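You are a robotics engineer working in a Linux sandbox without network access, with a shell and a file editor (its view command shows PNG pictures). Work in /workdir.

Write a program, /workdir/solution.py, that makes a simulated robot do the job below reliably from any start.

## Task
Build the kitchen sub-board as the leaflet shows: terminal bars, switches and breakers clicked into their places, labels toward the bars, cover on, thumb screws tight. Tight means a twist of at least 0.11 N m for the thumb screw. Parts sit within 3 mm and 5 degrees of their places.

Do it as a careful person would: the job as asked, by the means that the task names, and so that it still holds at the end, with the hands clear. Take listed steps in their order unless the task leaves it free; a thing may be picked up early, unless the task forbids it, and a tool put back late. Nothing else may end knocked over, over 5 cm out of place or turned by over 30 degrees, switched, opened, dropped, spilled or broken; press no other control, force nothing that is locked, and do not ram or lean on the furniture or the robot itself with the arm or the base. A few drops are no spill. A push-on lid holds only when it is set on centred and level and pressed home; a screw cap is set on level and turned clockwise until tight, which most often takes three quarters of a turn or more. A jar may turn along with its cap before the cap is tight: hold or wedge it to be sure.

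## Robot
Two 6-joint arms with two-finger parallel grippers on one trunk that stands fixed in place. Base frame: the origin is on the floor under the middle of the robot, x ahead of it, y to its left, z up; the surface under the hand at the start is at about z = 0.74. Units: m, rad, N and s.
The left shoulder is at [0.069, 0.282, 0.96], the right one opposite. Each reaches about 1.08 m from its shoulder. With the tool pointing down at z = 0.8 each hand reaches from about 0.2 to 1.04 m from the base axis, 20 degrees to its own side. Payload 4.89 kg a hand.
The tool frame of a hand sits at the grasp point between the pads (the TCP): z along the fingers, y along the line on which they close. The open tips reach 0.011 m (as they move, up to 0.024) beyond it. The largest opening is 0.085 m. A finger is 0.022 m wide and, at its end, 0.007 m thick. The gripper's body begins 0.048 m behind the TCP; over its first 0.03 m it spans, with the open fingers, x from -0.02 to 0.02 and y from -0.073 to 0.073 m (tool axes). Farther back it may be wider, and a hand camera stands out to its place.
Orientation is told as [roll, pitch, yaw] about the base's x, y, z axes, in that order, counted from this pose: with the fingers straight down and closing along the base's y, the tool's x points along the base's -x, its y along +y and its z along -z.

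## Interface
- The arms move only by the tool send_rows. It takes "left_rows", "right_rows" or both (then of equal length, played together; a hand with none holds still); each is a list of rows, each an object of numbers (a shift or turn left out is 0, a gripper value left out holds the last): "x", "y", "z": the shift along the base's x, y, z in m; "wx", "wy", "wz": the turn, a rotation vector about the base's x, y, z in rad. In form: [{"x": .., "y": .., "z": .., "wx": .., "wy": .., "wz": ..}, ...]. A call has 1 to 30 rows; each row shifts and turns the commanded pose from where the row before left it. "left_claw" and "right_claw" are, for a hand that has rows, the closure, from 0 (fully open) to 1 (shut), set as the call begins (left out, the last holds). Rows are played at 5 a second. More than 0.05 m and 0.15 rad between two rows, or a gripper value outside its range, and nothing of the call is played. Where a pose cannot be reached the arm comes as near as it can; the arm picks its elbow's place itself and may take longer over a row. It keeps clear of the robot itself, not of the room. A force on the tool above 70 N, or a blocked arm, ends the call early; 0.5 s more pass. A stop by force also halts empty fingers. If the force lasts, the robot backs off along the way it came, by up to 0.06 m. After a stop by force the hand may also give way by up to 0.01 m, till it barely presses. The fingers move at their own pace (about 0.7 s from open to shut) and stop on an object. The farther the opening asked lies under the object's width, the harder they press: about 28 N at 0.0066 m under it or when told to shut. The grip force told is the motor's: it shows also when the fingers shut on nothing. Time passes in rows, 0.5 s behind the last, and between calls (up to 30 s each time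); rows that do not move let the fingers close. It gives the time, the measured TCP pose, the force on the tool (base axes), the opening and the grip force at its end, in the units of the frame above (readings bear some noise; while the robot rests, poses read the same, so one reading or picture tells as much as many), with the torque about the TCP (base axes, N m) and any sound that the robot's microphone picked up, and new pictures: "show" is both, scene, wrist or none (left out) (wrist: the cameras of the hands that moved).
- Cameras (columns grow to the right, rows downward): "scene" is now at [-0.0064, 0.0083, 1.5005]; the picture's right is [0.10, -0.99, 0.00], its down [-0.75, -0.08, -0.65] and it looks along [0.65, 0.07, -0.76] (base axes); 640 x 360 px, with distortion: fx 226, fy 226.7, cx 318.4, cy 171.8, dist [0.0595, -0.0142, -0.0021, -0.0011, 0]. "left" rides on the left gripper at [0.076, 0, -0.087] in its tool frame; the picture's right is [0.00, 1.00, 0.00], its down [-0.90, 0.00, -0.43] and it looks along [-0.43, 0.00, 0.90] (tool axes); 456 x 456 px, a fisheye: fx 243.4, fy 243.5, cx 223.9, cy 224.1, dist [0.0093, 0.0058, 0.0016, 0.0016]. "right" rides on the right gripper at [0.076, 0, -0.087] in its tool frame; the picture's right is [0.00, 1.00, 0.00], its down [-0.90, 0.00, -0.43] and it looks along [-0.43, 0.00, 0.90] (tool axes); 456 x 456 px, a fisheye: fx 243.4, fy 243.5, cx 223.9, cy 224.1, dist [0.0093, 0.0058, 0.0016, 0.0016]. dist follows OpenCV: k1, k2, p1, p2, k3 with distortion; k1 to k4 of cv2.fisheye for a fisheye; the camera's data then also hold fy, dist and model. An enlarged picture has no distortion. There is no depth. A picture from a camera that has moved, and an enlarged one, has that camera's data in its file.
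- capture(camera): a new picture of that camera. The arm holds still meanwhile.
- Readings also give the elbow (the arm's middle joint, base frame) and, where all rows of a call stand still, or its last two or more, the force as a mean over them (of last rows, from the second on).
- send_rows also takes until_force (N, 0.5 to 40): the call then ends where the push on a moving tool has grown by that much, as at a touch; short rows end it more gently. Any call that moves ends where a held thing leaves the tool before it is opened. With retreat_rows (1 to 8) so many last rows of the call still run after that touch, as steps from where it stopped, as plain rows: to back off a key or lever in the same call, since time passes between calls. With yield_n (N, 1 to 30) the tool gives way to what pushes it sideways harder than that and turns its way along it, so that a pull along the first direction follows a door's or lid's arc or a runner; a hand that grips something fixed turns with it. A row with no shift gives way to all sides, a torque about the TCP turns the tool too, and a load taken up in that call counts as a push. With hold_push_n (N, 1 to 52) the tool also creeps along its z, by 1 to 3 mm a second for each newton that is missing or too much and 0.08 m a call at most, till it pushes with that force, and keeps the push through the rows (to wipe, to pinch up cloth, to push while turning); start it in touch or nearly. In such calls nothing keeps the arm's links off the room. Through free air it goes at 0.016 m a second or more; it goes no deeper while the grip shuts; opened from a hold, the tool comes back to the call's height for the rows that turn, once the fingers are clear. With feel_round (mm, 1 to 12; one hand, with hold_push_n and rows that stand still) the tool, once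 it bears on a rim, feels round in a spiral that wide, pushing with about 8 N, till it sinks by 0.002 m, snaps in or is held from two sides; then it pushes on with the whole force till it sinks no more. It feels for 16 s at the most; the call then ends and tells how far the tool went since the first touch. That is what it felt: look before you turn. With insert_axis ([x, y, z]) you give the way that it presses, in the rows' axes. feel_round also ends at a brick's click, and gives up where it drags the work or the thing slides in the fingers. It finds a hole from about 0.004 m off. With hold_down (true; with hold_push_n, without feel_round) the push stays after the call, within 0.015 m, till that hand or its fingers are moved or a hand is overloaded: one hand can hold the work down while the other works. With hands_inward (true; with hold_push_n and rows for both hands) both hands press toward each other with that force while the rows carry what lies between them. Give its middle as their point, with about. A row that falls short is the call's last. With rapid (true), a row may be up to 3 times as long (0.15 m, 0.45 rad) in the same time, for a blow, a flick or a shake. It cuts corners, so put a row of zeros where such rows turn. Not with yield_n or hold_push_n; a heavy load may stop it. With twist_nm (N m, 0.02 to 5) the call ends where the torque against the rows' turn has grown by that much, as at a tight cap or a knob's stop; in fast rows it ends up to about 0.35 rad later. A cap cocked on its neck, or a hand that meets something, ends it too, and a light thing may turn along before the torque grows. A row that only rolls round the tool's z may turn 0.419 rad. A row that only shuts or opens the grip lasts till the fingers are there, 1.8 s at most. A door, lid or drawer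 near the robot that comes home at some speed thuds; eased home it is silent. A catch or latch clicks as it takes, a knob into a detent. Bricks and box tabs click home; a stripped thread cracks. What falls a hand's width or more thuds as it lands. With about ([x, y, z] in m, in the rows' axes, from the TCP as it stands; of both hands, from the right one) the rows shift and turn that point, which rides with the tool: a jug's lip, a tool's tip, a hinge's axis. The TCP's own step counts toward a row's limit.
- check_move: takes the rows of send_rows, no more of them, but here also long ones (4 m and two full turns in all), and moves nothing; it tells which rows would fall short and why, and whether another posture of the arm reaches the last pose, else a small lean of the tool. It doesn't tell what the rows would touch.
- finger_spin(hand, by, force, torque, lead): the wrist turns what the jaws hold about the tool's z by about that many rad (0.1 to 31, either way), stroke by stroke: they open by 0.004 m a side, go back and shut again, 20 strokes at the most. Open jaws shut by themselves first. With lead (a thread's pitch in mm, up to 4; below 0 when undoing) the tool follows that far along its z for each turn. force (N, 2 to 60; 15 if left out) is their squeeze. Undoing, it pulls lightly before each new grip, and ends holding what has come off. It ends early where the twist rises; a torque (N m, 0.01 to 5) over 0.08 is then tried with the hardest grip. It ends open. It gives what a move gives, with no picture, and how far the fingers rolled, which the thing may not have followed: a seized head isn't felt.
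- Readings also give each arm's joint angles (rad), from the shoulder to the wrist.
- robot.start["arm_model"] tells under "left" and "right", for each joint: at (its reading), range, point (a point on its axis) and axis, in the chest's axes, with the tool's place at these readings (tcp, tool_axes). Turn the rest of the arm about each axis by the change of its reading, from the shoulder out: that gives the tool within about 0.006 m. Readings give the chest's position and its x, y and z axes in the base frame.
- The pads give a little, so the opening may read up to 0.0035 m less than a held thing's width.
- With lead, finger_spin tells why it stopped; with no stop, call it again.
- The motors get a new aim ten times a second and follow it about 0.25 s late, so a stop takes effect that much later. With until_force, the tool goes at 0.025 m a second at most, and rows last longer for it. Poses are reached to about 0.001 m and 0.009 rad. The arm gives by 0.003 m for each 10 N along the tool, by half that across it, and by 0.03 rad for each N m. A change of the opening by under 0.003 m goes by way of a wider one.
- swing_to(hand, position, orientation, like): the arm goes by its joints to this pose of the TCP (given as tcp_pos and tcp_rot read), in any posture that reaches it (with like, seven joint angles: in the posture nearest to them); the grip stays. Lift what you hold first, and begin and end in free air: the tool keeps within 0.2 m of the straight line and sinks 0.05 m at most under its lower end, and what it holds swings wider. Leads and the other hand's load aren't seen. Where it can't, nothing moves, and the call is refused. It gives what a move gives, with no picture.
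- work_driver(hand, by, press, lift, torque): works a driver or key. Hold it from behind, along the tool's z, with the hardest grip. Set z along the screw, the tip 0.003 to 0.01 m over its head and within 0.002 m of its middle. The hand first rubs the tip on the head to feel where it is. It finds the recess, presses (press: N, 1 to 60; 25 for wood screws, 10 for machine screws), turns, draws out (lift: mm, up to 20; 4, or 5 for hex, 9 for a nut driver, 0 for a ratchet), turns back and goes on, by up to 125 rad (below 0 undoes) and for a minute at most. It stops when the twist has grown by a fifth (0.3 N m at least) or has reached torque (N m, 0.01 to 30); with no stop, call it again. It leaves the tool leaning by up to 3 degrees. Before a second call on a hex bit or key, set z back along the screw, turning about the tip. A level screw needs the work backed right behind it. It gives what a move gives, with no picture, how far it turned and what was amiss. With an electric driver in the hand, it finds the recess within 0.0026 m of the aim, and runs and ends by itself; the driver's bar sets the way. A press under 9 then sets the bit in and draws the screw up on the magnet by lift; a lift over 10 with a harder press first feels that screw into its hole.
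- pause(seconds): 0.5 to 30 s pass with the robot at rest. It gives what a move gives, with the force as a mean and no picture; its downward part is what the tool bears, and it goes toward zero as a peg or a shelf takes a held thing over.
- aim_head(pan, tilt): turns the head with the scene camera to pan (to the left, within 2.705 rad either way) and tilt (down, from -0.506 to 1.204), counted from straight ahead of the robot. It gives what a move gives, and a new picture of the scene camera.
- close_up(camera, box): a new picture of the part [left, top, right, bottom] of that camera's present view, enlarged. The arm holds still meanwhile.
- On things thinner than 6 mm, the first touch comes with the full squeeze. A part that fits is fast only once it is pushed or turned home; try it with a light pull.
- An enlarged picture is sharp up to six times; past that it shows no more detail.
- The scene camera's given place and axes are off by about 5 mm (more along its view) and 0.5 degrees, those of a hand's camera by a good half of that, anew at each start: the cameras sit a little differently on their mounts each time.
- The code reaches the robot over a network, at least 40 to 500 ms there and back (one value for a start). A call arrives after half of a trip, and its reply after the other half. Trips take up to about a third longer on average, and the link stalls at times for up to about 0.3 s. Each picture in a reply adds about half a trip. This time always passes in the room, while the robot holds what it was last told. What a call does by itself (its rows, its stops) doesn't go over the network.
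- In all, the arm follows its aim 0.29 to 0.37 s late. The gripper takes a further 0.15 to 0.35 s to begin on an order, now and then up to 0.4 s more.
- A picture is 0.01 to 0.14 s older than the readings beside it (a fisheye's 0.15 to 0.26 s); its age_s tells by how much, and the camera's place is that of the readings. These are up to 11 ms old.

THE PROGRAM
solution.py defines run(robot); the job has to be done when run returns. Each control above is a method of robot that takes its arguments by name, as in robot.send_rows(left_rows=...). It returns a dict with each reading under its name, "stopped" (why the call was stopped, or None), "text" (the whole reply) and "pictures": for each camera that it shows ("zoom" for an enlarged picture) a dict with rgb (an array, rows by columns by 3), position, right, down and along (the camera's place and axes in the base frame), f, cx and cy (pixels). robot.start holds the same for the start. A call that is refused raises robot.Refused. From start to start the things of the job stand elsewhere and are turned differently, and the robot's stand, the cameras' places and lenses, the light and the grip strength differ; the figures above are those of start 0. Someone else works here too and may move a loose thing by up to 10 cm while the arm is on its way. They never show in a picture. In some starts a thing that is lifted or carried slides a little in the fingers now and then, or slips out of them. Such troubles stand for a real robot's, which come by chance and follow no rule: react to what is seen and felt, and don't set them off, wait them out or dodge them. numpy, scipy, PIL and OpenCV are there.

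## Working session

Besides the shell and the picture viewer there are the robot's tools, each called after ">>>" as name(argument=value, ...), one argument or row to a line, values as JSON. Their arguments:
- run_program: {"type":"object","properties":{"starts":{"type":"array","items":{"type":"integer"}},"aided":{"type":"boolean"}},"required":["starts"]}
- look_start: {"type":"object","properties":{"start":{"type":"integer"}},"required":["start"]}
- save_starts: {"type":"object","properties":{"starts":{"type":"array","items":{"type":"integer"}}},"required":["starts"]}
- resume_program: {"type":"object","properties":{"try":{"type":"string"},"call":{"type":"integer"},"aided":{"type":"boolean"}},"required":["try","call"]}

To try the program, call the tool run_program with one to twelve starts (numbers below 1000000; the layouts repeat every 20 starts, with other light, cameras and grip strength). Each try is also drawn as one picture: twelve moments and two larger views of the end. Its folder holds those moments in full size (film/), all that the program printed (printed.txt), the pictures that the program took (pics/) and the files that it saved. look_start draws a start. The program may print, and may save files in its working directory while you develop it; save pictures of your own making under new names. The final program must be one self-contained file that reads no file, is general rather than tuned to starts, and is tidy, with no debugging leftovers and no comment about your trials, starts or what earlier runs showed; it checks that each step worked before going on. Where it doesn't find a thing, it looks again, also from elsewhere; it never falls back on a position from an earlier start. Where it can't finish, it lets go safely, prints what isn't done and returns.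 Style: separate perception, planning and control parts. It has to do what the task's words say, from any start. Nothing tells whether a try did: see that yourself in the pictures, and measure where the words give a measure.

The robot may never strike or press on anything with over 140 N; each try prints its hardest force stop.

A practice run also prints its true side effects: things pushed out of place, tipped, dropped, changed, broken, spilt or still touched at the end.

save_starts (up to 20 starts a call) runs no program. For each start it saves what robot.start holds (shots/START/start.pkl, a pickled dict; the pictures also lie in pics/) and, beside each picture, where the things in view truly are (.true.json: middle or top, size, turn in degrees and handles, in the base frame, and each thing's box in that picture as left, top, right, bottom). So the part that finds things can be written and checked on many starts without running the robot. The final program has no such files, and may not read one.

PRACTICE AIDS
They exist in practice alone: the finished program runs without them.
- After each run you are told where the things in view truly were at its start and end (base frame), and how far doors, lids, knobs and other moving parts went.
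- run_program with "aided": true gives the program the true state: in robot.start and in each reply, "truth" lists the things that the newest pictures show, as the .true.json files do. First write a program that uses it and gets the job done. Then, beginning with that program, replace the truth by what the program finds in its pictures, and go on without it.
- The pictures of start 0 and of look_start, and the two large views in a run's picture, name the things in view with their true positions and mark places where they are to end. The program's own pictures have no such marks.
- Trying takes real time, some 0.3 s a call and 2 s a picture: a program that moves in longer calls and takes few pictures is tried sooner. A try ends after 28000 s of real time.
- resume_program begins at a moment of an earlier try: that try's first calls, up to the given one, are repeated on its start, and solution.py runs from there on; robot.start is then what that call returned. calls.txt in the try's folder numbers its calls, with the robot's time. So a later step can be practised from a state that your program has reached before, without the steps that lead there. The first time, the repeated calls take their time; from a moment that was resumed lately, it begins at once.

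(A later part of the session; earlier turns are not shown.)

```bash
cd /workdir && awk '/FEEL from 0.5/{f=1} f' runs/017_start303/log.txt | grep "pressed\|!!\|JOIN\|==" | cut -c11-60 | sed 's/  pressed //' | tr '\n' '|' | cut -c1-2600; echo; grep "JOIN" runs/017_start303/log.txt | cut -c11-100;  for s in 216 309; do echo "--- $s"; awk '/== fitting the first thumb/{f=1} f' runs/017_start$s/log.txt | grep "pressed\|!!\|JOIN\|==" | cut -c11-70 | sed 's/  pressed //' | tr '\n' '|' | cut -c1-2000; echo; awk '/== tightening/{f=1} f' runs/017_start$s/log.txt | grep "twist\|==" | sed "s/{'[a-z_]*': 1.0, 'twist_nm': 0.16}//" | cut -c1-130 | awk 'NR<4 || /grew|twist|torque|==|cr/ || NR%8==0'; done
```

```text
23.3 [-0.3 -0.8 23.3]|18.2 [-1.2 -0.3 17.8]|16.6 [-1.3 -0.6 16.2]|10.0 [-0.2 -0.8 10.2]|5.6 [0.5 -0.0 5.9]|5.8 [-0.3 0.7 6.0]|9.2 [-0.5 -0.1 9.2]|5.7 [-1.0 1.5 5.7]|5.3 [-1.1 1.6 5.5]|5.3 [-0.4 0.5 5.2]|5.3 [-0.6 0.9 5.3]|5.3 [-0.9 0.6 5.2]|6.9 [0.8 -0.1 7.1]|6.6 [1.2 0.7 6.8]|4.8 [1.3 0.8 5.4]|21.7 [-2.1 -0.2 21.4]|18.6 [-3.1 0.1 18.2]|16.7 [-3.6 1.1 16.3]|3.9 [-0.4 0.8 4.1]|4.0 [0.0 -0.4 4.1]|3.5 [-1.1 0.3 3.7]|21.5 [-1.5 1.1 21.8]|19.2 [-1.3 1.0 19.6]|18.8 [-1.4 1.0 19.2]|20.6 [-0.7 -0.3 20.7]|15.4 [-1.2 1.0 15.5]|15.3 [-1.4 1.2 15.3]|!! insert it does not go into its seat|21.9 [-0.4 -0.3 22.0]|21.2 [-1.8 -0.4 21.0]|21.3 [-2.1 -0.4 21.0]|23.9 [0.4 -3.1 24.2]|23.5 [-1.1 -2.4 23.4]|23.2 [-1.1 -2.6 23.0]|21.7 [-0.0 -0.4 21.9]|21.2 [-1.5 -1.2 21.4]|21.3 [-1.7 -1.1 21.5]|21.7 [-1.3 -0.7 21.9]|21.7 [-1.9 -0.0 21.7]|20.3 [-2.2 -2.3 20.4]|23.3 [-0.6 -0.2 23.6]|22.4 [-0.9 0.5 22.5]|20.5 [-0.5 0.7 20.9]|22.7 [0.6 2.7 22.8]|20.0 [0.3 2.5 20.2]|16.8 [0.7 2.6 17.1]|22.6 [-0.9 0.0 22.7]|22.7 [-1.3 -1.1 22.6]|22.2 [0.1 -0.3 22.2]|23.0 [1.7 -0.8 23.0]|23.0 [1.3 -0.8 22.8]|23.1 [2.3 -0.8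 23.0]|22.5 [-0.4 -0.0 22.7]|21.8 [-0.8 0.7 22.1]|15.6 [-1.2 1.3 15.9]|23.1 [-0.5 -0.9 23.1]|20.3 [-1.2 -0.5 20.5]|19.0 [-1.1 -1.1 19.7]|!! insert it does not go into its seat|23.6 [1.2 -1.6 23.9]|22.3 [-1.2 -1.2 22.5]|21.6 [-1.3 -1.3 21.9]|24.0 [-1.0 0.8 24.1]|22.7 [-1.6 1.7 23.0]|21.5 [-2.1 3.8 22.0]|23.4 [0.1 1.7 23.2]|21.2 [1.2 2.4 21.3]|19.2 [2.2 2.3 19.5]|23.3 [-0.9 -0.2 23.6]|23.4 [0.0 0.2 23.6]|23.0 [0.2 -0.6 22.8]|22.6 [-0.6 -1.0 23.0]|22.5 [2.1 -1.7 22.9]|22.2 [3.4 -1.8 22.9]|22.3 [1.4 2.3 22.3]|21.8 [2.9 2.0 21.8]|20.2 [3.7 3.1 20.2]|22.3 [-0.5 -0.9 22.5]|20.5 [2.9 -1.1 21.0]|17.4 [2.5 -0.9 17.5]|23.6 [1.7 -1.3 23.8]|20.8 [1.5 -0.6 21.4]|20.9 [1.7 -0.4 21.3]|24.4 [0.6 -0.8 24.4]|21.9 [-0.1 -0.7 21.8]|21.9 [-0.4 -0.6 21.7]|!! insert it does not go into its seat|21.9 [-0.3 -0.9 22.1]|21.2 [-0.8 -1.1 21.6]|21.1 [-0.6 -0.9 21.5]|26.0 [0.4 1.6 26.0]|26.2 [0.1 1.5 26.4]|26.4 [-0.3 1.8 26.3]|23.2 [-0.5 -0.0 23.5]|21.0 [2.0 -1.1 21.3]|21.4 [2.3 -1.2 21.8]|25.8 [0.2 0.7 25.9]|25.6 [3.1 -0.6 25.7]|25.4 [3.0 -1.0 25.5]|27.8 [2.4 -0.0 27.8]| 26.7 [4.1 -0.7 26.6]| 26.4 [4.2 -0.8 26.4]| 26.2 [0.7 -0.7 26.4]| 24.7 [2.6 -0.4 25.1]| 22.9 [2.1 -0.2 23.0]| !! insert it does not go into its seat|

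  JOIN blue terminal bar [0.1 0.3 0.4 10.1 -2.6 -3.0]
  JOIN green terminal bar [0.4 0.4 0.3 12.0 -6.6 3.8]
  JOIN main switch [-0.5 0.1 0.3 0.7 3.8 1.5]
  JOIN trip switch [-0.3 0.1 0.2 1.4 4.2 7.4]
  JOIN hob breaker [-0.3 -0.1 -0.2 -1.2 0.7 5.0]
  JOIN oven breaker [-0.4 -0.0 -0.3 2.6 0.7 -3.6]
  JOIN socket breaker [-0.3 -0.0 -0.1 -4.5 0.9 -1.3]
  JOIN light breaker [-0.2 -0.0 0.4 2.6 0.4 0.8]
--- 216
== fitting the first thumb screw|7.9 [1.1 0.4 7.9]|7.0 [1.8 -1.8 7.0]|4.9 [1.1 -1.4 4.9]|0.1 [-0.0 -0.2 0.2]|  JOIN first thumb screw [-1.1 -0.5 0.4 4.4 -0.2 13.1]|== fitting the second thumb screw|6.5 [0.1 -0.6 6.5]|6.5 [-0.1 -0.4 6.5]|6.4 [-0.3 -1.0 6.4]|6.1 [0.4 -0.1 6.1]|6.1 [0.5 0.0 6.1]|6.0 [0.7 -0.2 6.0]|5.9 [0.2 0.4 6.0]|5.9 [-0.2 0.4 6.0]|5.8 [-0.9 0.6 5.9]|-4.5 [1.1 -0.2 -4.4]|  JOIN second thumb screw [1.6 1.1 -3.9 -4.4 -2.1 4.9]|== tightening the first thumb screw|== tightening the second thumb screw|

481  1019 == tightening the first thumb screw
490  1036     l 10 {'twist_nm': 0.16, 'left_claw': 1.0} [558.5 155.5 839.8] F [-5 2 1] Tz -0.02 w18.8 g30  
492  1042     l 10 {'twist_nm': 0.16, 'left_claw': 1.0} [558.0 155.1 840.1] F [-4 2 1] Tz 0.03 w18.6 g30  
494  1048     l 10 {'twist_nm': 0.16, 'left_claw': 1.0} [558.2 154.9 840.6] F [-4 2 1] Tz 0.02 w18.6 g30  
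496  1054     l 10 {'twist_nm': 0.16, 'left_claw': 1.0} [558.5 155.1 840.0] F [-8 3 2] Tz 0.03 w18.4 g30  
498  1059     l 10 {'twist_nm': 0.16, 'left_claw': 1.0} [558.7 155.6 840.1] F [-5 5 1] Tz 0.06 w18.2 g30  
500  1065     l 10 {'twist_nm': 0.16, 'left_claw': 1.0} [558.1 154.6 840.2] F [-4 3 2] Tz -0.02 w19.0 g30  
502  1071     l 10 {'twist_nm': 0.16, 'left_claw': 1.0} [558.0 154.4 840.3] F [-5 -2 1] Tz 0.05 w18.8 g30  
504  1077     l 10 {'twist_nm': 0.16, 'left_claw': 1.0} [558.6 154.9 839.4] F [-6 4 0] Tz 0.04 w18.8 g30  
506  1083     l 10 {'twist_nm': 0.16, 'left_claw': 1.0} [558.3 155.0 840.5] F [-6 3 3] Tz 0.07 w18.7 g29  
508  1088     l 10 {'twist_nm': 0.16, 'left_claw': 1.0} [558.0 154.4 839.5] F [-9 2 2] Tz 0.00 w18.6 g30  
510  1094     l 10 {'twist_nm': 0.16, 'left_claw': 1.0} [557.8 154.1 840.6] F [-7 4 4] Tz 0.04 w18.5 g30  
512  1100     l 10 {'twist_nm': 0.16, 'left_claw': 1.0} [558.5 154.7 839.5] F [-3 2 1] Tz 0.00 w18.6 g30  
514  1106     l 10 {'twist_nm': 0.16, 'left_claw': 1.0} [558.7 154.4 840.5] F [-7 2 5] Tz 0.05 w18.9 g30  
516  1112     l 10 {'twist_nm': 0.16, 'left_claw': 1.0} [558.9 155.0 839.5] F [-4 5 0] Tz -0.03 w18.7 g30  
518  1117     l 10 {'twist_nm': 0.16, 'left_claw': 1.0} [558.6 154.9 840.1] F [-6 3 0] Tz 0.02 w18.8 g30  
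520  1123     l 10 {'twist_nm': 0.16, 'left_claw': 1.0} [558.4 154.5 839.9] F [-7 2 2] Tz 0.06 w18.5 g30  
522  1129     l 10 {'twist_nm': 0.16, 'left_claw': 1.0} [558.3 154.4 840.4] F [-6 3 2] Tz 0.03 w18.9 g30  
524  1135     l 10 {'twist_nm': 0.16, 'left_claw': 1.0} [559.0 155.2 839.2] F [-5 3 -0] Tz 0.00 w18.8 g30  
526  1141     l 10 {'twist_nm': 0.16, 'left_claw': 1.0} [558.4 154.4 839.9] F [-6 3 0] Tz 0.03 w18.5 g30  
528  1147     l 10 {'twist_nm': 0.16, 'left_claw': 1.0} [558.6 154.7 840.1] F [-3 5 0] Tz 0.02 w18.4 g30  
530  1153     l 10 {'twist_nm': 0.16, 'left_claw': 1.0} [558.5 154.4 840.2] F [-8 0 3] Tz 0.04 w19.0 g30  
532  1159     l 10 {'twist_nm': 0.16, 'left_claw': 1.0} [558.6 154.4 840.3] F [-7 -1 1] Tz 0.07 w18.8 g30  
534  1164     l 10 {'twist_nm': 0.16, 'left_claw': 1.0} [559.1 154.9 839.6] F [-4 1 -0] Tz 0.00 w18.8 g31  
536  1170     l 10 {'twist_nm': 0.16, 'left_claw': 1.0} [559.0 154.9 839.6] F [-0 5 -0] Tz 0.03 w19.0 g30  
538  1176     l 10 {'twist_nm': 0.16, 'left_claw': 1.0} [558.7 154.9 839.7] F [-2 2 1] Tz 0.00 w18.7 g30  
540  1181     l 10 {'twist_nm': 0.16, 'left_claw': 1.0} [560.4 154.4 840.4] F [0 1 -0] Tz -0.16 w18.0 g30 6: the torque grew by th
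542  1185     l 15 {'twist_nm': 0.16, 'left_claw': 1.0} [560.1 155.0 840.3] F [1 1 -1] Tz -0.10 w18.3 g30 5: the torque grew by th
544  1188 == tightening the second thumb screw
554  1211     r 10 {'twist_nm': 0.16, 'right_claw': 1.0} [566.5 -35.0 839.7] F [3 -1 0] Tz 0.06 w18.8 g29  
556  1216     r 10 {'twist_nm': 0.16, 'right_claw': 1.0} [566.5 -35.0 839.7] F [4 -0 -0] Tz 0.04 w18.9 g30  
558  1222     r 10 {'twist_nm': 0.16, 'right_claw': 1.0} [566.7 -34.7 840.1] F [3 -1 -1] Tz 0.04 w18.7 g30  
560  1227     r 10 {'twist_nm': 0.16, 'right_claw': 1.0} [566.3 -35.1 838.8] F [3 -1 -0] Tz 0.01 w18.3 g30  
562  1233     r 10 {'twist_nm': 0.16, 'right_claw': 1.0} [566.3 -35.0 839.5] F [4 -1 0] Tz 0.02 w18.2 g30  
564  1238     r 10 {'twist_nm': 0.16, 'right_claw': 1.0} [566.6 -34.7 839.3] F [3 -1 -0] Tz 0.04 w18.0 g30  
566  1244     r 10 {'twist_nm': 0.16, 'right_claw': 1.0} [566.6 -34.8 840.0] F [2 -2 -0] Tz 0.05 w18.5 g30  
568  1249     r 10 {'twist_nm': 0.16, 'right_claw': 1.0} [566.8 -34.6 839.6] F [3 2 -1] Tz 0.00 w18.5 g30  
570  1255     r 10 {'twist_nm': 0.16, 'right_claw': 1.0} [566.7 -34.7 840.1] F [7 1 0] Tz 0.05 w18.6 g30  
572  1261     r 10 {'twist_nm': 0.16, 'right_claw': 1.0} [566.5 -34.6 839.6] F [2 -1 -0] Tz -0.01 w19.1 g30  
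574  1266     r 10 {'twist_nm': 0.16, 'right_claw': 1.0} [566.3 -34.8 839.5] F [3 -0 -0] Tz 0.04 w18.7 g30  
576  1272     r 10 {'twist_nm': 0.16, 'right_claw': 1.0} [566.4 -34.9 839.1] F [3 -1 -0] Tz 0.07 w18.4 g30  
578  1278     r 10 {'twist_nm': 0.16, 'right_claw': 1.0} [566.4 -34.9 839.8] F [4 -1 0] Tz 0.03 w18.3 g30  
580  1283     r 10 {'twist_nm': 0.16, 'right_claw': 1.0} [566.2 -35.0 839.3] F [3 0 1] Tz 0.02 w18.2 g29  
582  1289     r 10 {'twist_nm': 0.16, 'right_claw': 1.0} [566.4 -34.9 840.0] F [4 -3 3] Tz 0.03 w18.8 g29  
584  1294     r 10 {'twist_nm': 0.16, 'right_claw': 1.0} [566.2 -35.1 839.6] F [3 -2 1] Tz -0.03 w18.7 g30  
586  1300     r 10 {'twist_nm': 0.16, 'right_claw': 1.0} [566.2 -34.8 839.1] F [1 -4 -1] Tz 0.04 w18.8 g30  
588  1306     r 10 {'twist_nm': 0.16, 'right_claw': 1.0} [566.5 -34.8 839.2] F [3 -1 -0] Tz 0.02 w18.9 g30  
590  1311     r 10 {'twist_nm': 0.16, 'right_claw': 1.0} [566.3 -34.9 839.1] F [2 -2 -0] Tz 0.06 w18.8 g30  
592  1317     r 10 {'twist_nm': 0.16, 'right_claw': 1.0} [565.4 -35.3 839.5] F [-1 -4 0] Tz 0.03 w18.4 g30  
594  1322     r 10 {'twist_nm': 0.16, 'right_claw': 1.0} [566.1 -34.7 839.1] F [3 -1 0] Tz 0.05 w18.3 g29  
596  1328     r 10 {'twist_nm': 0.16, 'right_claw': 1.0} [566.2 -34.6 839.7] F [0 -1 0] Tz 0.04 w18.8 g30  
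598  1334     r 10 {'twist_nm': 0.16, 'right_claw': 1.0} [565.7 -35.8 839.7] F [-1 -4 1] Tz 0.04 w18.7 g30  
600  1339     r 10 {'twist_nm': 0.16, 'right_claw': 1.0} [566.2 -34.7 839.7] F [1 -1 -0] Tz 0.01 w18.9 g30  
602  1345     r 10 {'twist_nm': 0.16, 'right_claw': 1.0} [566.1 -34.9 839.1] F [1 -1 -0] Tz 0.05 w18.8 g30  
604  1349     r 10 {'twist_nm': 0.16, 'right_claw': 1.0} [565.1 -34.1 839.9] F [-1 0 -0] Tz -0.16 w18.6 g30 6: the torque grew by 
606  1355     r 15 {'twist_nm': 0.16, 'right_claw': 1.0} [565.7 -34.6 839.7] F [-2 -2 1] Tz 0.14 w18.7 g30  
608  1359     r 10 {'twist_nm': 0.16, 'right_claw': 1.0} [565.2 -35.2 839.7] F [-2 1 0] Tz -0.21 w18.4 g30 5: the torque grew by t
610  1363     r 15 {'twist_nm': 0.16, 'right_claw': 1.0} [564.9 -34.6 839.6] F [-1 0 1] Tz -0.20 w19.1 g30 5: the torque grew by t
--- 309
== fitting the first thumb screw|-0.2 [0.8 0.0 -0.3]|  JOIN first thumb screw [0.5 0.2 -0.3 0.5 -7.8 -2.3]|== fitting the second thumb screw|3.3 [0.2 -0.2 3.4]|3.2 [-0.2 -0.1 3.3]|3.0 [-0.6 -0.1 3.1]|7.9 [-0.2 -1.3 7.9]|7.9 [0.7 -1.3 7.9]|8.0 [2.3 -2.0 8.0]|5.8 [-0.0 1.2 5.8]|5.8 [0.1 2.2 5.8]|5.9 [0.8 2.0 5.9]|5.1 [0.0 -0.3 5.1]|4.9 [-0.2 0.6 4.9]|-1.2 [-0.5 0.7 -1.2]|!! fit it is not in its seat|  JOIN second thumb screw [0.1 0.2 -2.2 2.0 5.6 -10.2]|== tightening the first thumb screw|== tightening the second thumb screw|

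556  1194 == tightening the first thumb screw
566  1228     l 10 {'twist_nm': 0.16, 'left_claw': 1.0} [687.5 33.0 840.1] F [4 -4 0] Tz 0.01 w18.6 g40  
568  1234     l 10 {'twist_nm': 0.16, 'left_claw': 1.0} [687.1 33.5 840.3] F [4 -2 0] Tz 0.03 w18.8 g41  
570  1240     l 10 {'twist_nm': 0.16, 'left_claw': 1.0} [687.2 33.1 840.0] F [2 -2 2] Tz -0.01 w19.1 g41  
572  1246     l 10 {'twist_nm': 0.16, 'left_claw': 1.0} [687.1 33.3 839.4] F [4 -1 -0] Tz 0.01 w18.8 g41  
574  1252     l 10 {'twist_nm': 0.16, 'left_claw': 1.0} [687.2 33.1 839.7] F [4 -2 -0] Tz 0.01 w18.7 g41  
576  1258     l 10 {'twist_nm': 0.16, 'left_claw': 1.0} [687.3 33.4 839.6] F [2 -3 -0] Tz 0.02 w18.6 g41  
578  1264     l 10 {'twist_nm': 0.16, 'left_claw': 1.0} [687.0 33.2 839.4] F [4 -1 -0] Tz 0.03 w18.5 g41  
580  1270     l 10 {'twist_nm': 0.16, 'left_claw': 1.0} [687.4 33.4 839.6] F [3 -1 -0] Tz 0.01 w18.2 g41  
582  1276     l 10 {'twist_nm': 0.16, 'left_claw': 1.0} [686.6 33.7 839.7] F [-1 -0 -0] Tz 0.03 w19.0 g41  
584  1282     l 10 {'twist_nm': 0.16, 'left_claw': 1.0} [686.6 33.8 839.6] F [-0 0 -1] Tz 0.02 w18.9 g41  
586  1287     l 10 {'twist_nm': 0.16, 'left_claw': 1.0} [686.6 33.7 839.5] F [-1 -0 0] Tz 0.02 w18.7 g41  
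588  1293     l 10 {'twist_nm': 0.16, 'left_claw': 1.0} [686.8 33.7 839.3] F [-5 0 0] Tz 0.00 w18.7 g41  
590  1299     l 10 {'twist_nm': 0.16, 'left_claw': 1.0} [687.5 33.2 839.6] F [0 -1 -1] Tz 0.01 w18.6 g41  
592  1305     l 10 {'twist_nm': 0.16, 'left_claw': 1.0} [687.4 33.1 839.7] F [1 0 1] Tz 0.01 w18.6 g41  
594  1310     l 10 {'twist_nm': 0.16, 'left_claw': 1.0} [687.7 33.4 840.4] F [0 -0 0] Tz 0.03 w18.4 g41  
596  1316     l 10 {'twist_nm': 0.16, 'left_claw': 1.0} [686.6 33.9 839.8] F [-0 0 -0] Tz 0.01 w18.6 g40  
598  1322     l 10 {'twist_nm': 0.16, 'left_claw': 1.0} [687.0 33.7 839.5] F [-1 0 0] Tz 0.01 w18.8 g41  
600  1328     l 10 {'twist_nm': 0.16, 'left_claw': 1.0} [686.8 33.8 839.4] F [0 0 -0] Tz 0.05 w18.4 g41  
602  1333     l 10 {'twist_nm': 0.16, 'left_claw': 1.0} [686.8 33.8 839.4] F [-2 -0 -0] Tz 0.01 w18.9 g40  
604  1339     l 10 {'twist_nm': 0.16, 'left_claw': 1.0} [686.7 33.7 840.2] F [-1 0 3] Tz 0.00 w18.7 g41  
606  1345     l 10 {'twist_nm': 0.16, 'left_claw': 1.0} [687.1 33.5 839.4] F [-1 0 0] Tz 0.01 w18.3 g41  
608  1351     l 10 {'twist_nm': 0.16, 'left_claw': 1.0} [687.0 33.3 840.1] F [-1 -3 0] Tz 0.02 w18.3 g41  
610  1357     l 10 {'twist_nm': 0.16, 'left_claw': 1.0} [686.7 33.7 840.0] F [-1 0 1] Tz 0.03 w18.9 g41  
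612  1362     l 10 {'twist_nm': 0.16, 'left_claw': 1.0} [686.9 33.6 840.0] F [-0 0 1] Tz 0.03 w18.9 g41  
614  1368     l 10 {'twist_nm': 0.16, 'left_claw': 1.0} [687.5 33.2 839.2] F [-0 -3 -0] Tz 0.00 w18.8 g40  
616  1373     l 10 {'twist_nm': 0.16, 'left_claw': 1.0} [687.6 34.2 839.2] F [2 -1 0] Tz -0.12 w18.9 g41 6: the torque grew by the
618  1377     l 15 {'twist_nm': 0.16, 'left_claw': 1.0} [687.6 34.2 839.3] F [-0 2 -0] Tz -0.18 w18.6 g40 4: the torque grew by th
620  1381 == tightening the second thumb screw
628  1396     l 10 {'twist_nm': 0.16, 'left_claw': 1.0} [496.3 25.9 839.8] F [2 -8 1] Tz 0.01 w18.9 g40  
630  1402     l 10 {'twist_nm': 0.16, 'left_claw': 1.0} [496.2 26.0 839.3] F [-1 -4 0] Tz 0.06 w18.7 g41  
632  1409     l 10 {'twist_nm': 0.16, 'left_claw': 1.0} [496.2 26.1 840.0] F [1 -8 -0] Tz 0.00 w18.6 g41  
634  1414     l 10 {'twist_nm': 0.16, 'left_claw': 1.0} [495.8 28.0 839.6] F [-0 1 0] Tz 0.00 w18.5 g41 5: the torque grew by the 
636  1420     l 15 {'twist_nm': 0.16, 'left_claw': 1.0} [496.3 26.6 839.9] F [-1 -1 0] Tz 0.04 w18.8 g41  
638  1425     l 10 {'twist_nm': 0.16, 'left_claw': 1.0} [496.0 25.8 839.7] F [-1 -3 0] Tz 0.02 w18.8 g40  
640  1431     l 10 {'twist_nm': 0.16, 'left_claw': 1.0} [495.9 26.0 839.3] F [2 -6 -0] Tz 0.02 w18.5 g40  
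642  1437     l 10 {'twist_nm': 0.16, 'left_claw': 1.0} [496.0 26.0 839.3] F [2 -8 -0] Tz -0.01 w18.6 g41  
644  1444     l 10 {'twist_nm': 0.16, 'left_claw': 1.0} [495.7 26.5 839.1] F [-1 -5 0] Tz 0.00 w18.8 g41  
646  1449     l 10 {'twist_nm': 0.16, 'left_claw': 1.0} [496.0 26.6 839.4] F [-0 -4 0] Tz 0.02 w18.2 g40  
648  1455     l 10 {'twist_nm': 0.16, 'left_claw': 1.0} [496.1 26.4 840.2] F [2 -6 0] Tz 0.03 w18.1 g41  
650  1461     l 10 {'twist_nm': 0.16, 'left_claw': 1.0} [496.1 26.5 839.9] F [-0 -4 0] Tz 0.03 w18.3 g40  
652  1467     l 10 {'twist_nm': 0.16, 'left_claw': 1.0} [496.2 26.2 839.4] F [1 -6 -1] Tz 0.04 w18.6 g41  
654  1473     l 10 {'twist_nm': 0.16, 'left_claw': 1.0} [495.9 26.7 839.4] F [1 -8 0] Tz 0.00 w18.8 g41  
656  1479     l 10 {'twist_nm': 0.16, 'left_claw': 1.0} [496.2 26.4 840.1] F [0 -7 -0] Tz 0.00 w18.8 g41  
658  1484     l 10 {'twist_nm': 0.16, 'left_claw': 1.0} [496.0 28.5 839.6] F [0 -0 -1] Tz -0.01 w18.8 g40 5: the torque grew by th
660  1490     l 15 {'twist_nm': 0.16, 'left_claw': 1.0} [496.4 27.0 839.6] F [1 -1 1] Tz 0.00 w19.2 g40  
662  1496     l 10 {'twist_nm': 0.16, 'left_claw': 1.0} [495.8 26.4 839.5] F [-2 -5 -0] Tz 0.05 w19.2 g41  
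664  1501     l 10 {'twist_nm': 0.16, 'left_claw': 1.0} [495.6 26.8 839.3] F [-2 -3 -0] Tz 0.00 w18.8 g41  
666  1508     l 10 {'twist_nm': 0.16, 'left_claw': 1.0} [495.9 27.0 840.3] F [-1 -3 3] Tz 0.02 w18.8 g41  
668  1514     l 10 {'twist_nm': 0.16, 'left_claw': 1.0} [496.0 26.5 839.2] F [-1 -4 -1] Tz 0.02 w18.8 g40  
670  1520     l 10 {'twist_nm': 0.16, 'left_claw': 1.0} [495.9 26.7 839.7] F [-1 -4 0] Tz 0.01 w18.4 g41  
672  1526     l 10 {'twist_nm': 0.16, 'left_claw': 1.0} [496.2 26.8 839.7] F [-2 -3 0] Tz 0.01 w18.8 g41  
674  1531     l 10 {'twist_nm': 0.16, 'left_claw': 1.0} [495.9 26.9 839.4] F [-2 -4 0] Tz 0.00 w18.4 g41  
676  1537     l 10 {'twist_nm': 0.16, 'left_claw': 1.0} [496.0 26.6 839.6] F [-2 -4 0] Tz 0.05 w18.3 g41  
678  1543     l 10 {'twist_nm': 0.16, 'left_claw': 1.0} [495.8 26.9 839.4] F [-2 -3 -0] Tz 0.01 w19.1 g40  
680  1549     l 10 {'twist_nm': 0.16, 'left_claw': 1.0} [495.8 27.0 839.6] F [-1 -4 1] Tz -0.01 w19.0 g41  
682  1554     l 10 {'twist_nm': 0.16, 'left_claw': 1.0} [495.7 27.4 839.4] F [-2 -3 0] Tz 0.01 w19.1 g40  
684  1560     l 10 {'twist_nm': 0.16, 'left_claw': 1.0} [496.4 28.0 839.4] F [-1 -0 0] Tz -0.14 w18.9 g41 7: the torque grew by th
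686  1564     l 15 {'twist_nm': 0.16, 'left_claw': 1.0} [495.9 28.1 839.6] F [1 1 -0] Tz -0.20 w18.2 g41 5: the torque grew by the
```

```bash
cd /workdir && wc -l src/*.py && cat src/a_geometry.py src/b_models.py
```

```text
  204 src/a_geometry.py
  171 src/b_models.py
  369 src/c_perception.py
  234 src/d_scene.py
  340 src/e_planning.py
  166 src/f_control.py
  405 src/g_job.py
 1889 total
"""Builds the kitchen sub-board: terminal bars, switches, breakers, cover and thumb screws.

The file has five parts: geometry, models of the things, perception, planning and control.
The job at its end joins them. Poses are 4 x 4 matrices, lengths are in metres unless a
table says millimetres.
"""
import itertools
from dataclasses import dataclass, field
from functools import cached_property, lru_cache

import cv2
import numpy as np
from scipy import ndimage, optimize
from scipy.spatial.transform import Rotation

# ======================================================================================
# Geometry
# ======================================================================================

MM = 1e-3
X, Y, Z = np.eye(3)


def frame(axes=None, origin=(0, 0, 0)):
    pose = np.eye(4)
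    if axes is not None:
        pose[:3, :3] = axes
    pose[:3, 3] = origin
    return pose


def shift(x=0.0, y=0.0, z=0.0):
    return frame(origin=(x, y, z))


def turn(vector):
    return frame(Rotation.from_rotvec(vector).as_matrix())


def inv(pose):
    return frame(pose[:3, :3].T, -pose[:3, :3].T @ pose[:3, 3])


def apply(pose, points):
    return np.asarray(points) @ pose[:3, :3].T + pose[:3, 3]


def unit(vectors):
    return vectors / (np.linalg.norm(vectors, axis=-1, keepdims=True) + 1e-12)


def nudge(pose, step):
    """The pose shifted by step[:3] and turned about its own origin by step[3:], in outer axes."""
    return frame(turn(step[3:])[:3, :3] @ pose[:3, :3], pose[:3, 3] + step[:3])


def step_between(start, end):
    """The step for which nudge(start, step) is end."""
    spin = Rotation.from_matrix(end[:3, :3] @ start[:3, :3].T).as_rotvec()
    return np.r_[end[:3, 3] - start[:3, 3], spin]


def apart(one, other):
    """Distance and angle between two poses."""
    step = step_between(one, other)
    return np.linalg.norm(step[:3]), np.linalg.norm(step[3:])


def swing(start, end):
    """The least turn that takes one direction to another."""
    axis = np.cross(start, end)
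    if np.linalg.norm(axis) < 1e-9:
        axis = np.cross(start, Y if abs(start[1]) < 0.9 else X)
    return turn(unit(axis) * angle_between(start, end))


def angle_between(one, other):
    return np.arctan2(np.linalg.norm(np.cross(one, other)), np.dot(one, other))


def line(start, end, length=0.045, angle=0.14):
    """Poses on the straight way from start (left out) to end, no farther apart than given."""
    step = step_between(start, end)
    count = int(max(np.linalg.norm(step[:3]) / length, np.linalg.norm(step[3:]) / angle)) + 1
    return [nudge(start, step * k / count) for k in range(1, count + 1)]


@dataclass
class Solids:
    """Boxes in any attitude, each with the margin that is to stay free around it."""
    poses: np.ndarray
    half: np.ndarray
    margin: np.ndarray

    @staticmethod
    def joined(many):
        return Solids(*(np.concatenate([getattr(s, key) for s in many]) for key in ("poses", "half", "margin")))

    def at(self, poses):
        """A copy of the boxes at each of the poses."""
        poses = np.reshape(poses, (-1, 1, 4, 4))
        return Solids((poses @ self.poses).reshape(-1, 4, 4), np.tile(self.half, (len(poses), 1)),
                      np.tile(self.margin, len(poses)))

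    def slack(self, other, enough=0.01):
        """The least room that is left between the two sets beyond their margins, up to enough."""
        reach, other_reach = (np.einsum("nij,nj->ni", np.abs(s.poses[:, :3, :3]), s.half) + s.margin[:, None]
                              for s in (self, other))
        offset = self.poses[:, None, :3, 3] - other.poses[:, :3, 3]
        i, j = np.nonzero((np.abs(offset) - reach[:, None] - other_reach).max(2) < enough)
        mine, theirs = self.poses[i, :3, :3], other.poses[j, :3, :3]
        a, b = mine.transpose(0, 2, 1), theirs.transpose(0, 2, 1)
        ways = unit(np.concatenate([a, b, np.cross(a[:, :, None], b[:, None]).reshape(-1, 9, 3)], 1))
        gaps = (np.abs(ways @ offset[i, j, :, None]) - np.abs(ways @ mine) @ self.half[i, :, None]
                - np.abs(ways @ theirs) @ other.half[j, :, None])[..., 0]
        gaps = np.where(np.linalg.norm(ways, axis=2) > 0.99, gaps, -np.inf).max(1)
        return (gaps - self.margin[i] - other.margin[j]).min(initial=enough)


class Shape:
    """A rigid thing made of blocks (x0, x1, y0, y1, z0, z1, colour) and upright rods
    (x, y, radius, z0, z1, colour), given in millimetres. Its edges are sampled at spacing,
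    but for those of the vague blocks, whose places are known only roughly."""

    def __init__(self, blocks=(), rods=(), spacing=2.0, vague=()):
        self.pieces = list(blocks), list(rods), list(vague)
        blocks = [*blocks, *vague]
        self.colours = np.array([p[-1] for p in (*blocks, *rods)] + ["nothing"])
        self.spacing = spacing * MM
        self.blocks = np.sort(np.array([b[:6] for b in blocks], float).reshape(-1, 3, 2)) * MM
        self.rods = np.array([r[:5] for r in rods], float).reshape(-1, 5) * MM
        around_rods = [[(x - r, x + r), (y - r, y + r), (z0, z1)] for x, y, r, z0, z1 in self.rods]
        self.spans = np.r_[self.blocks, np.reshape(around_rods, (-1, 3, 2))]
        self.corners = np.array([corner for span in self.spans for corner in itertools.product(*span)])
        self.middle = (self.corners.min(0) + self.corners.max(0)) / 2
        self.radius = np.linalg.norm(self.corners - self.middle, axis=1).max()

    def with_part(self, shape, pose, loosely):
        """This shape with another joined to it, not turned. Of one that sits loosely, the blocks are vague."""
        blocks, rods, vague = map(list, self.pieces)
        x, y, z = pose[:3, 3] / MM
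        (vague if loosely else blocks).extend((*np.add(b[:6], (x, x, y, y, z, z)), b[6]) for b in shape.pieces[0])
        rods.extend((*np.add(r[:5], (x, y, 0, z, z)), r[5]) for r in shape.pieces[1])
        return Shape(blocks, rods, self.spacing / MM, vague)

    def solids(self, margin=0.0):
        poses = np.array([shift(*span.mean(1)) for span in self.spans])
        return Solids(poses, np.diff(self.spans)[..., 0] / 2, np.broadcast_to(margin, len(poses)))

    def cast(self, eye, rays):
        """For each ray: how far it runs, which piece it meets (-1: none) and on which side."""
        rate = 1 / np.where(np.abs(rays) < 1e-12, 1e-12, rays)
        entry = np.zeros((len(rays), len(self.blocks)))
        leave, side = entry + np.inf, entry.astype(int) - 1
        for axis in range(3):
            one, two = (rate[:, axis, None] * (self.blocks[:, axis, k] - eye[axis]) for k in (0, 1))
            near = np.minimum(one, two)
            side[near > entry] = axis
            entry, leave = np.maximum(entry, near), np.minimum(leave, np.maximum(one, two))
        depth = np.where((entry < leave) & (side >= 0), entry, np.inf)
        if len(self.rods):
            off = eye[:2] - self.rods[:, :2]
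            a = (rays[:, :2] ** 2).sum(1)[:, None] + 1e-15
            b = rays[:, :2] @ off.T
            square = b * b - a * ((off ** 2).sum(1) - self.rods[:, 2] ** 2)
            root = np.sqrt(np.maximum(square, 0))
            one, two = ((self.rods[:, k] - eye[2]) * rate[:, 2:] for k in (3, 4))
            cap, wall = np.minimum(one, two), (-b - root) / a
            entry = np.maximum(cap, wall)
            met = (square > 0) & (entry > 0) & (entry < np.minimum((root - b) / a, np.maximum(one, two)))
            depth = np.c_[depth, np.where(met, entry, np.inf)]
            side = np.c_[side, np.where(cap > wall, 2, 3)]
        piece, ray = depth.argmin(1), np.arange(len(rays))
        depth = depth[ray, piece]
        return depth, np.where(np.isfinite(depth), piece, -1), side[ray, piece]

    def _stations(self, start, end):
        count = int((end - start) / self.spacing)
        return start + (np.arange(count) + 0.5) / max(count, 1) * (end - start)

    @cached_property
    def _fixed_edges(self):
        rows = []
        for span, axis in itertools.product(self.blocks[:len(self.pieces[0])], range(3)):
            along, one, two = np.roll(span, -axis, 0)
            for point in itertools.product(self._stations(*along), one, two):
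                rows.append([*np.roll(point, axis), *np.eye(3)[axis]])
        for x, y, radius, *ends in self.rods:
            count = max(12, int(2 * np.pi * radius / self.spacing))
            for z, angle in itertools.product(ends, np.arange(count) * 2 * np.pi / count):
                cos, sin = np.cos(angle), np.sin(angle)
                rows.append([x + radius * cos, y + radius * sin, z, -sin, cos, 0])
        return np.array(rows)

    def edges(self, eye):
        """Points on all edges and on the rods' outlines as seen from eye, and their directions."""
        rows = []
        for x, y, radius, z0, z1 in self.rods:
            facing = np.arctan2(eye[1] - y, eye[0] - x)
            spread = np.arccos(min(1.0, radius / (np.hypot(eye[0] - x, eye[1] - y) + 1e-9)))
            for angle, z in itertools.product((facing - spread, facing + spread), self._stations(z0, z1)):
                rows.append([x + radius * np.cos(angle), y + radius * np.sin(angle), z, *Z])
        rows = np.r_[self._fixed_edges, np.reshape(rows, (-1, 6))]
        return rows[:, :3], rows[:, 3:]
# ======================================================================================
# Models of the things and of the hand (millimetres, z up from a thing's underside)
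# ======================================================================================

RAIL_Y, BARS_Y, POST_X = -14, 55, 96
FLOOR_Z, POST_Z = 24, 70.7
COVER_Z, COVER_TOP = 35, 38
SHANK = 14.6
SCREW_HEAD = 18.3 * MM


@dataclass(eq=False)
class Thing:
    """Something on the table. Its pose is None while it is not known."""
    name: str
    shape: Shape
    colour: str                 # by which it is looked for
    ups: tuple = (Z,)           # own directions that point up in its usual resting poses
    symmetry: int = 1           # turns about z in which it looks the same
    margin: float = 0.0         # room to be kept around it
    pose: np.ndarray = None

    @property
    def spins(self):
        """The turns after which it looks the same."""
        return [turn(Z * 2 * np.pi * k / self.symmetry) for k in range(self.symmetry)]

    @property
    def middle(self):
        return apply(self.pose, self.shape.middle)


@dataclass(eq=False)
class Part(Thing):
    """A thing that is to be fitted to the back box."""
    seat: np.ndarray = None     # its place in the box's frame
    lead_in: tuple = (0, 0, 0)  # from the seat to where the last push begins
    push: float = 0.0           # the force that takes it home
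    pull: float = 0.0           # the pull that it must bear once it has clicked in
    lean: float = 0.55          # how far the hand may lean while fitting it
    pinches: tuple = ()         # (axis, block, cost): blocks that the pads may pinch along an axis
    rests: tuple = (Z,)         # own directions that may point up when it is set down, best first
    clicked: bool = False


def mirrored(blocks, axis):
    """The blocks and their mirror images across the plane x = 0 or y = 0."""
    signs = [-1 if k // 2 == axis else 1 for k in range(6)]
    return [*blocks, *((*np.multiply(b[:6], signs), b[6]) for b in blocks)]


def walls(x, y, thickness, z0, z1, colour):
    """Four walls, standing inside the rectangle with these half sides."""
    return (mirrored([(x - thickness, x, -y, y, z0, z1, colour)], 0)
            + mirrored([(thickness - x, x - thickness, y - thickness, y, z0, z1, colour)], 1))


def back_box():
    blocks = [(-130, 130, -95, 95, 0, 18, "board"), (-110, 110, -80, 80, 18, FLOOR_Z, "grey"),
              (-84, 84, RAIL_Y - 17.6, RAIL_Y + 17.6, FLOOR_Z, 29.8, "steel"),
              *walls(112, 82, 2.6, 18, 41, "grey")]
    for x, side in itertools.product(range(-72, 73, 18), (-1, 1)):
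        blocks.append((x - 1.6, x + 1.6, RAIL_Y + 20 * side, RAIL_Y + 40 * side, FLOOR_Z, 30, "grey"))
    for x, colour in ((-42, "blue"), (42, "green")):
        for end in (-1, 1):
            blocks.append((x + 30.6 * end, x + 33.5 * end, BARS_Y - 10.5, BARS_Y + 10.5, FLOOR_Z, 30.6, colour))
            blocks += [(x + 14 * end, x + 30.6 * end, BARS_Y + 7.6 * side, BARS_Y + 10.5 * side, FLOOR_Z, 30.6, colour)
                       for side in (-1, 1)]
    rods = [(x, RAIL_Y, radius, bottom, POST_Z + lift, colour) for x in (-POST_X, POST_X)
            for radius, bottom, lift, colour in ((7, FLOOR_Z, 0, "grey"), (4.4, 70, 0.05, "brass"),
                                                 (2.45, 70, 0.1, "dark"))]
    return Thing("back box", Shape(blocks, rods, spacing=3), "grey")


def switch(name, colour, x, half):
    """A main switch or trip switch (two ways wide) or a breaker (one way wide)."""
    poles = (-9, 9) if half > 9 else (0,)
    body = (-half, half, -40.8, 40.8, 6.8, 43.5, "white")
    nose = (-half, half, -22.3, 22.3, 43.5, 67.5, colour)
    label = half - (1.8 if half > 9 else 0.6)
    blocks = [body, nose, (2.3 - half, half - 2.3, -13.8, -7, 67.5, 75.2, "dark"),
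              (-label, label, 6.1, 21.4, 67, 67.6, "label"),
              *mirrored([(pole - 6.3, pole + 6.3, 18.3, 39.6, 0, 6.8, "white") for pole in poles], 1)]
    if colour == "slate":
        blocks.append((4, 13, -2, 4, 67.5, 70.7, "yellow"))
    rods = [(pole, y, 3.6, 43, 43.6, "steel") for pole in poles for y in (-32, 32)]
    return Part(name, Shape(blocks, rods), colour, ups=(Z, X, -X), seat=shift(x * MM, RAIL_Y * MM, FLOOR_Z * MM),
                lead_in=(2.5 * MM, 0, 10 * MM), push=18, pull=5,
                pinches=((1, nose, 0), (0, (*body[:5], nose[5]), 1)), rests=(Z, X, -X))


def terminal_bar(colour, x):
    body = (-29.8, 29.8, -6.9, 6.9, 0, 19, colour)
    shape = Shape([body, (-27, 27, -4, 4, 19, 25.1, "brass")],
                  [(8.62 * (k - 2.5), 0, 2.8, 25.1, 25.7, "steel") for k in range(6)], spacing=1.5)
    return Part(f"{colour} terminal bar", shape, colour, ups=(Z, Y), symmetry=2,
                seat=shift(x * MM, BARS_Y * MM, FLOOR_Z * MM), lead_in=(0, 0, 11 * MM), push=12, pull=3,
                pinches=((1, body, 0), (0, body, 0.6)), rests=(Z, Y, -Y))


def cover():
    strip = (-71.8, 71.8, 30.4, 43.7, COVER_TOP, 55, "label")
    plate = (COVER_TOP - 2, COVER_TOP, "white")
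    blocks = [strip, (-72.7, 72.7, -86, -37.4, *plate), (-72.7, 72.7, 9.2, 86, *plate),
              *mirrored([(72.7, 116, -86, 86, *plate)], 0), *walls(116, 86, 2.8, 0, plate[0], "white")]
    rods = [(x, RAIL_Y, 3.0, plate[0], COVER_TOP + 0.1, "dark") for x in (-POST_X, POST_X)]
    return Part("cover", Shape(blocks, rods, spacing=3), "white", seat=shift(z=COVER_Z * MM),
                lead_in=(0, 0, 27 * MM), push=3, lean=0.3, pinches=((1, strip, 0),))


def thumb_screw(name, x):
    shape = Shape(rods=[(0, 0, 2.5, 0, SHANK, "steel"), (0, 0, 9, SHANK, 27, "dark")], spacing=1.0)
    return Part(name, shape, "dark", ups=(Z, X, -Z), symmetry=12, seat=shift(x * MM, RAIL_Y * MM, (POST_Z - 6) * MM),
                lead_in=(0, 0, 13 * MM), push=3, lean=1.0, pinches=((1, (-6, 6, -9.2, 9.2, SHANK, 27), 0),),
                rests=(X, -X))


def parts_board(name):
    return Thing(name, Shape([(-125, 125, -150, 150, 0, 9, "board")], spacing=5), "board", symmetry=2, margin=1 * MM)


def screw_block():
    """The wooden block on one of the parts boards, in that board's frame."""
    return Thing("block", Shape([(-112, -6, 73, 104, 9, 27, "block")]), "block", margin=1 * MM)


def leaflet_stand(name):
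    """A leaning sheet, in steps, on a base plate with two gussets behind it."""
    blocks = [(-210, 210, -96.5, 96.5, 0, 3, "paper")]
    for step in range(15):
        z0, z1 = 265 * step / 15, 265 * (step + 1) / 15
        blocks.append((-210, 210, 0.51 * z0 - 96.5, 0.51 * z1 - 96.5, z0, z1, "paper"))
    for z in range(0, 180, 30):
        blocks += mirrored([(125, 127, 0.51 * z - 90, 80 - 0.47 * z, z, z + 30, "paper")], 0)
    return Thing(name, Shape(blocks, spacing=8), "paper", margin=5 * MM)


def leaflet_parts():
    """The parts in the order of the leaflet's steps."""
    return [terminal_bar("blue", -42), terminal_bar("green", 42),
            switch("main switch", "red", -54, 17.4), switch("trip switch", "slate", -18, 17.4),
            switch("hob breaker", "purple", 9, 8.4), switch("oven breaker", "orange", 27, 8.4),
            switch("socket breaker", "teal", 45, 8.4), switch("light breaker", "yellow", 63, 8.4),
            cover(), thumb_screw("first thumb screw", -POST_X), thumb_screw("second thumb screw", POST_X)]


WIDEST = 0.085
PAD_WIDTH, PAD_LENGTH = 0.022, 0.0375


def fingertip(opening):
    """How far the fingertips reach beyond the TCP."""
    return float(np.interp(opening, (0.02, 0.045, 0.06, WIDEST), (0.024, 0.022, 0.019, 0.011)))


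@lru_cache(maxsize=None)
def _hand_shape(opening_mm):
    pad, tip = opening_mm / 2, fingertip(opening_mm * MM) / MM
    finger = [(-11, 11, pad, pad + 7, tip - 37.5, tip, "finger"),
              (-8, 8, pad + 7, pad + 13.5, tip - 40, tip - 5.5, "finger"),
              (-14, 14, pad, pad + 31, tip - 58, tip - 38, "link"),
              (-19.5, 19.5, min(pad, 20), max(pad + 31, 68), -92, tip - 58, "link")]
    body = [(-20, 20, -40, 40, -100, -46, "body"), (-38, 38, -38, 38, -190, -94, "body"),
            (-55, -29, -17, 17, -135, -77, "body"), (63, 100, -17, 17, -114, -76, "body"),
            (38, 75, -12, 12, -128, -98, "body")]
    return Shape(mirrored(finger, 1) + body)


def hand_shape(opening):
    """The gripper with its camera, in the tool's frame."""
    return _hand_shape(round(opening / MM * 2) / 2)
```

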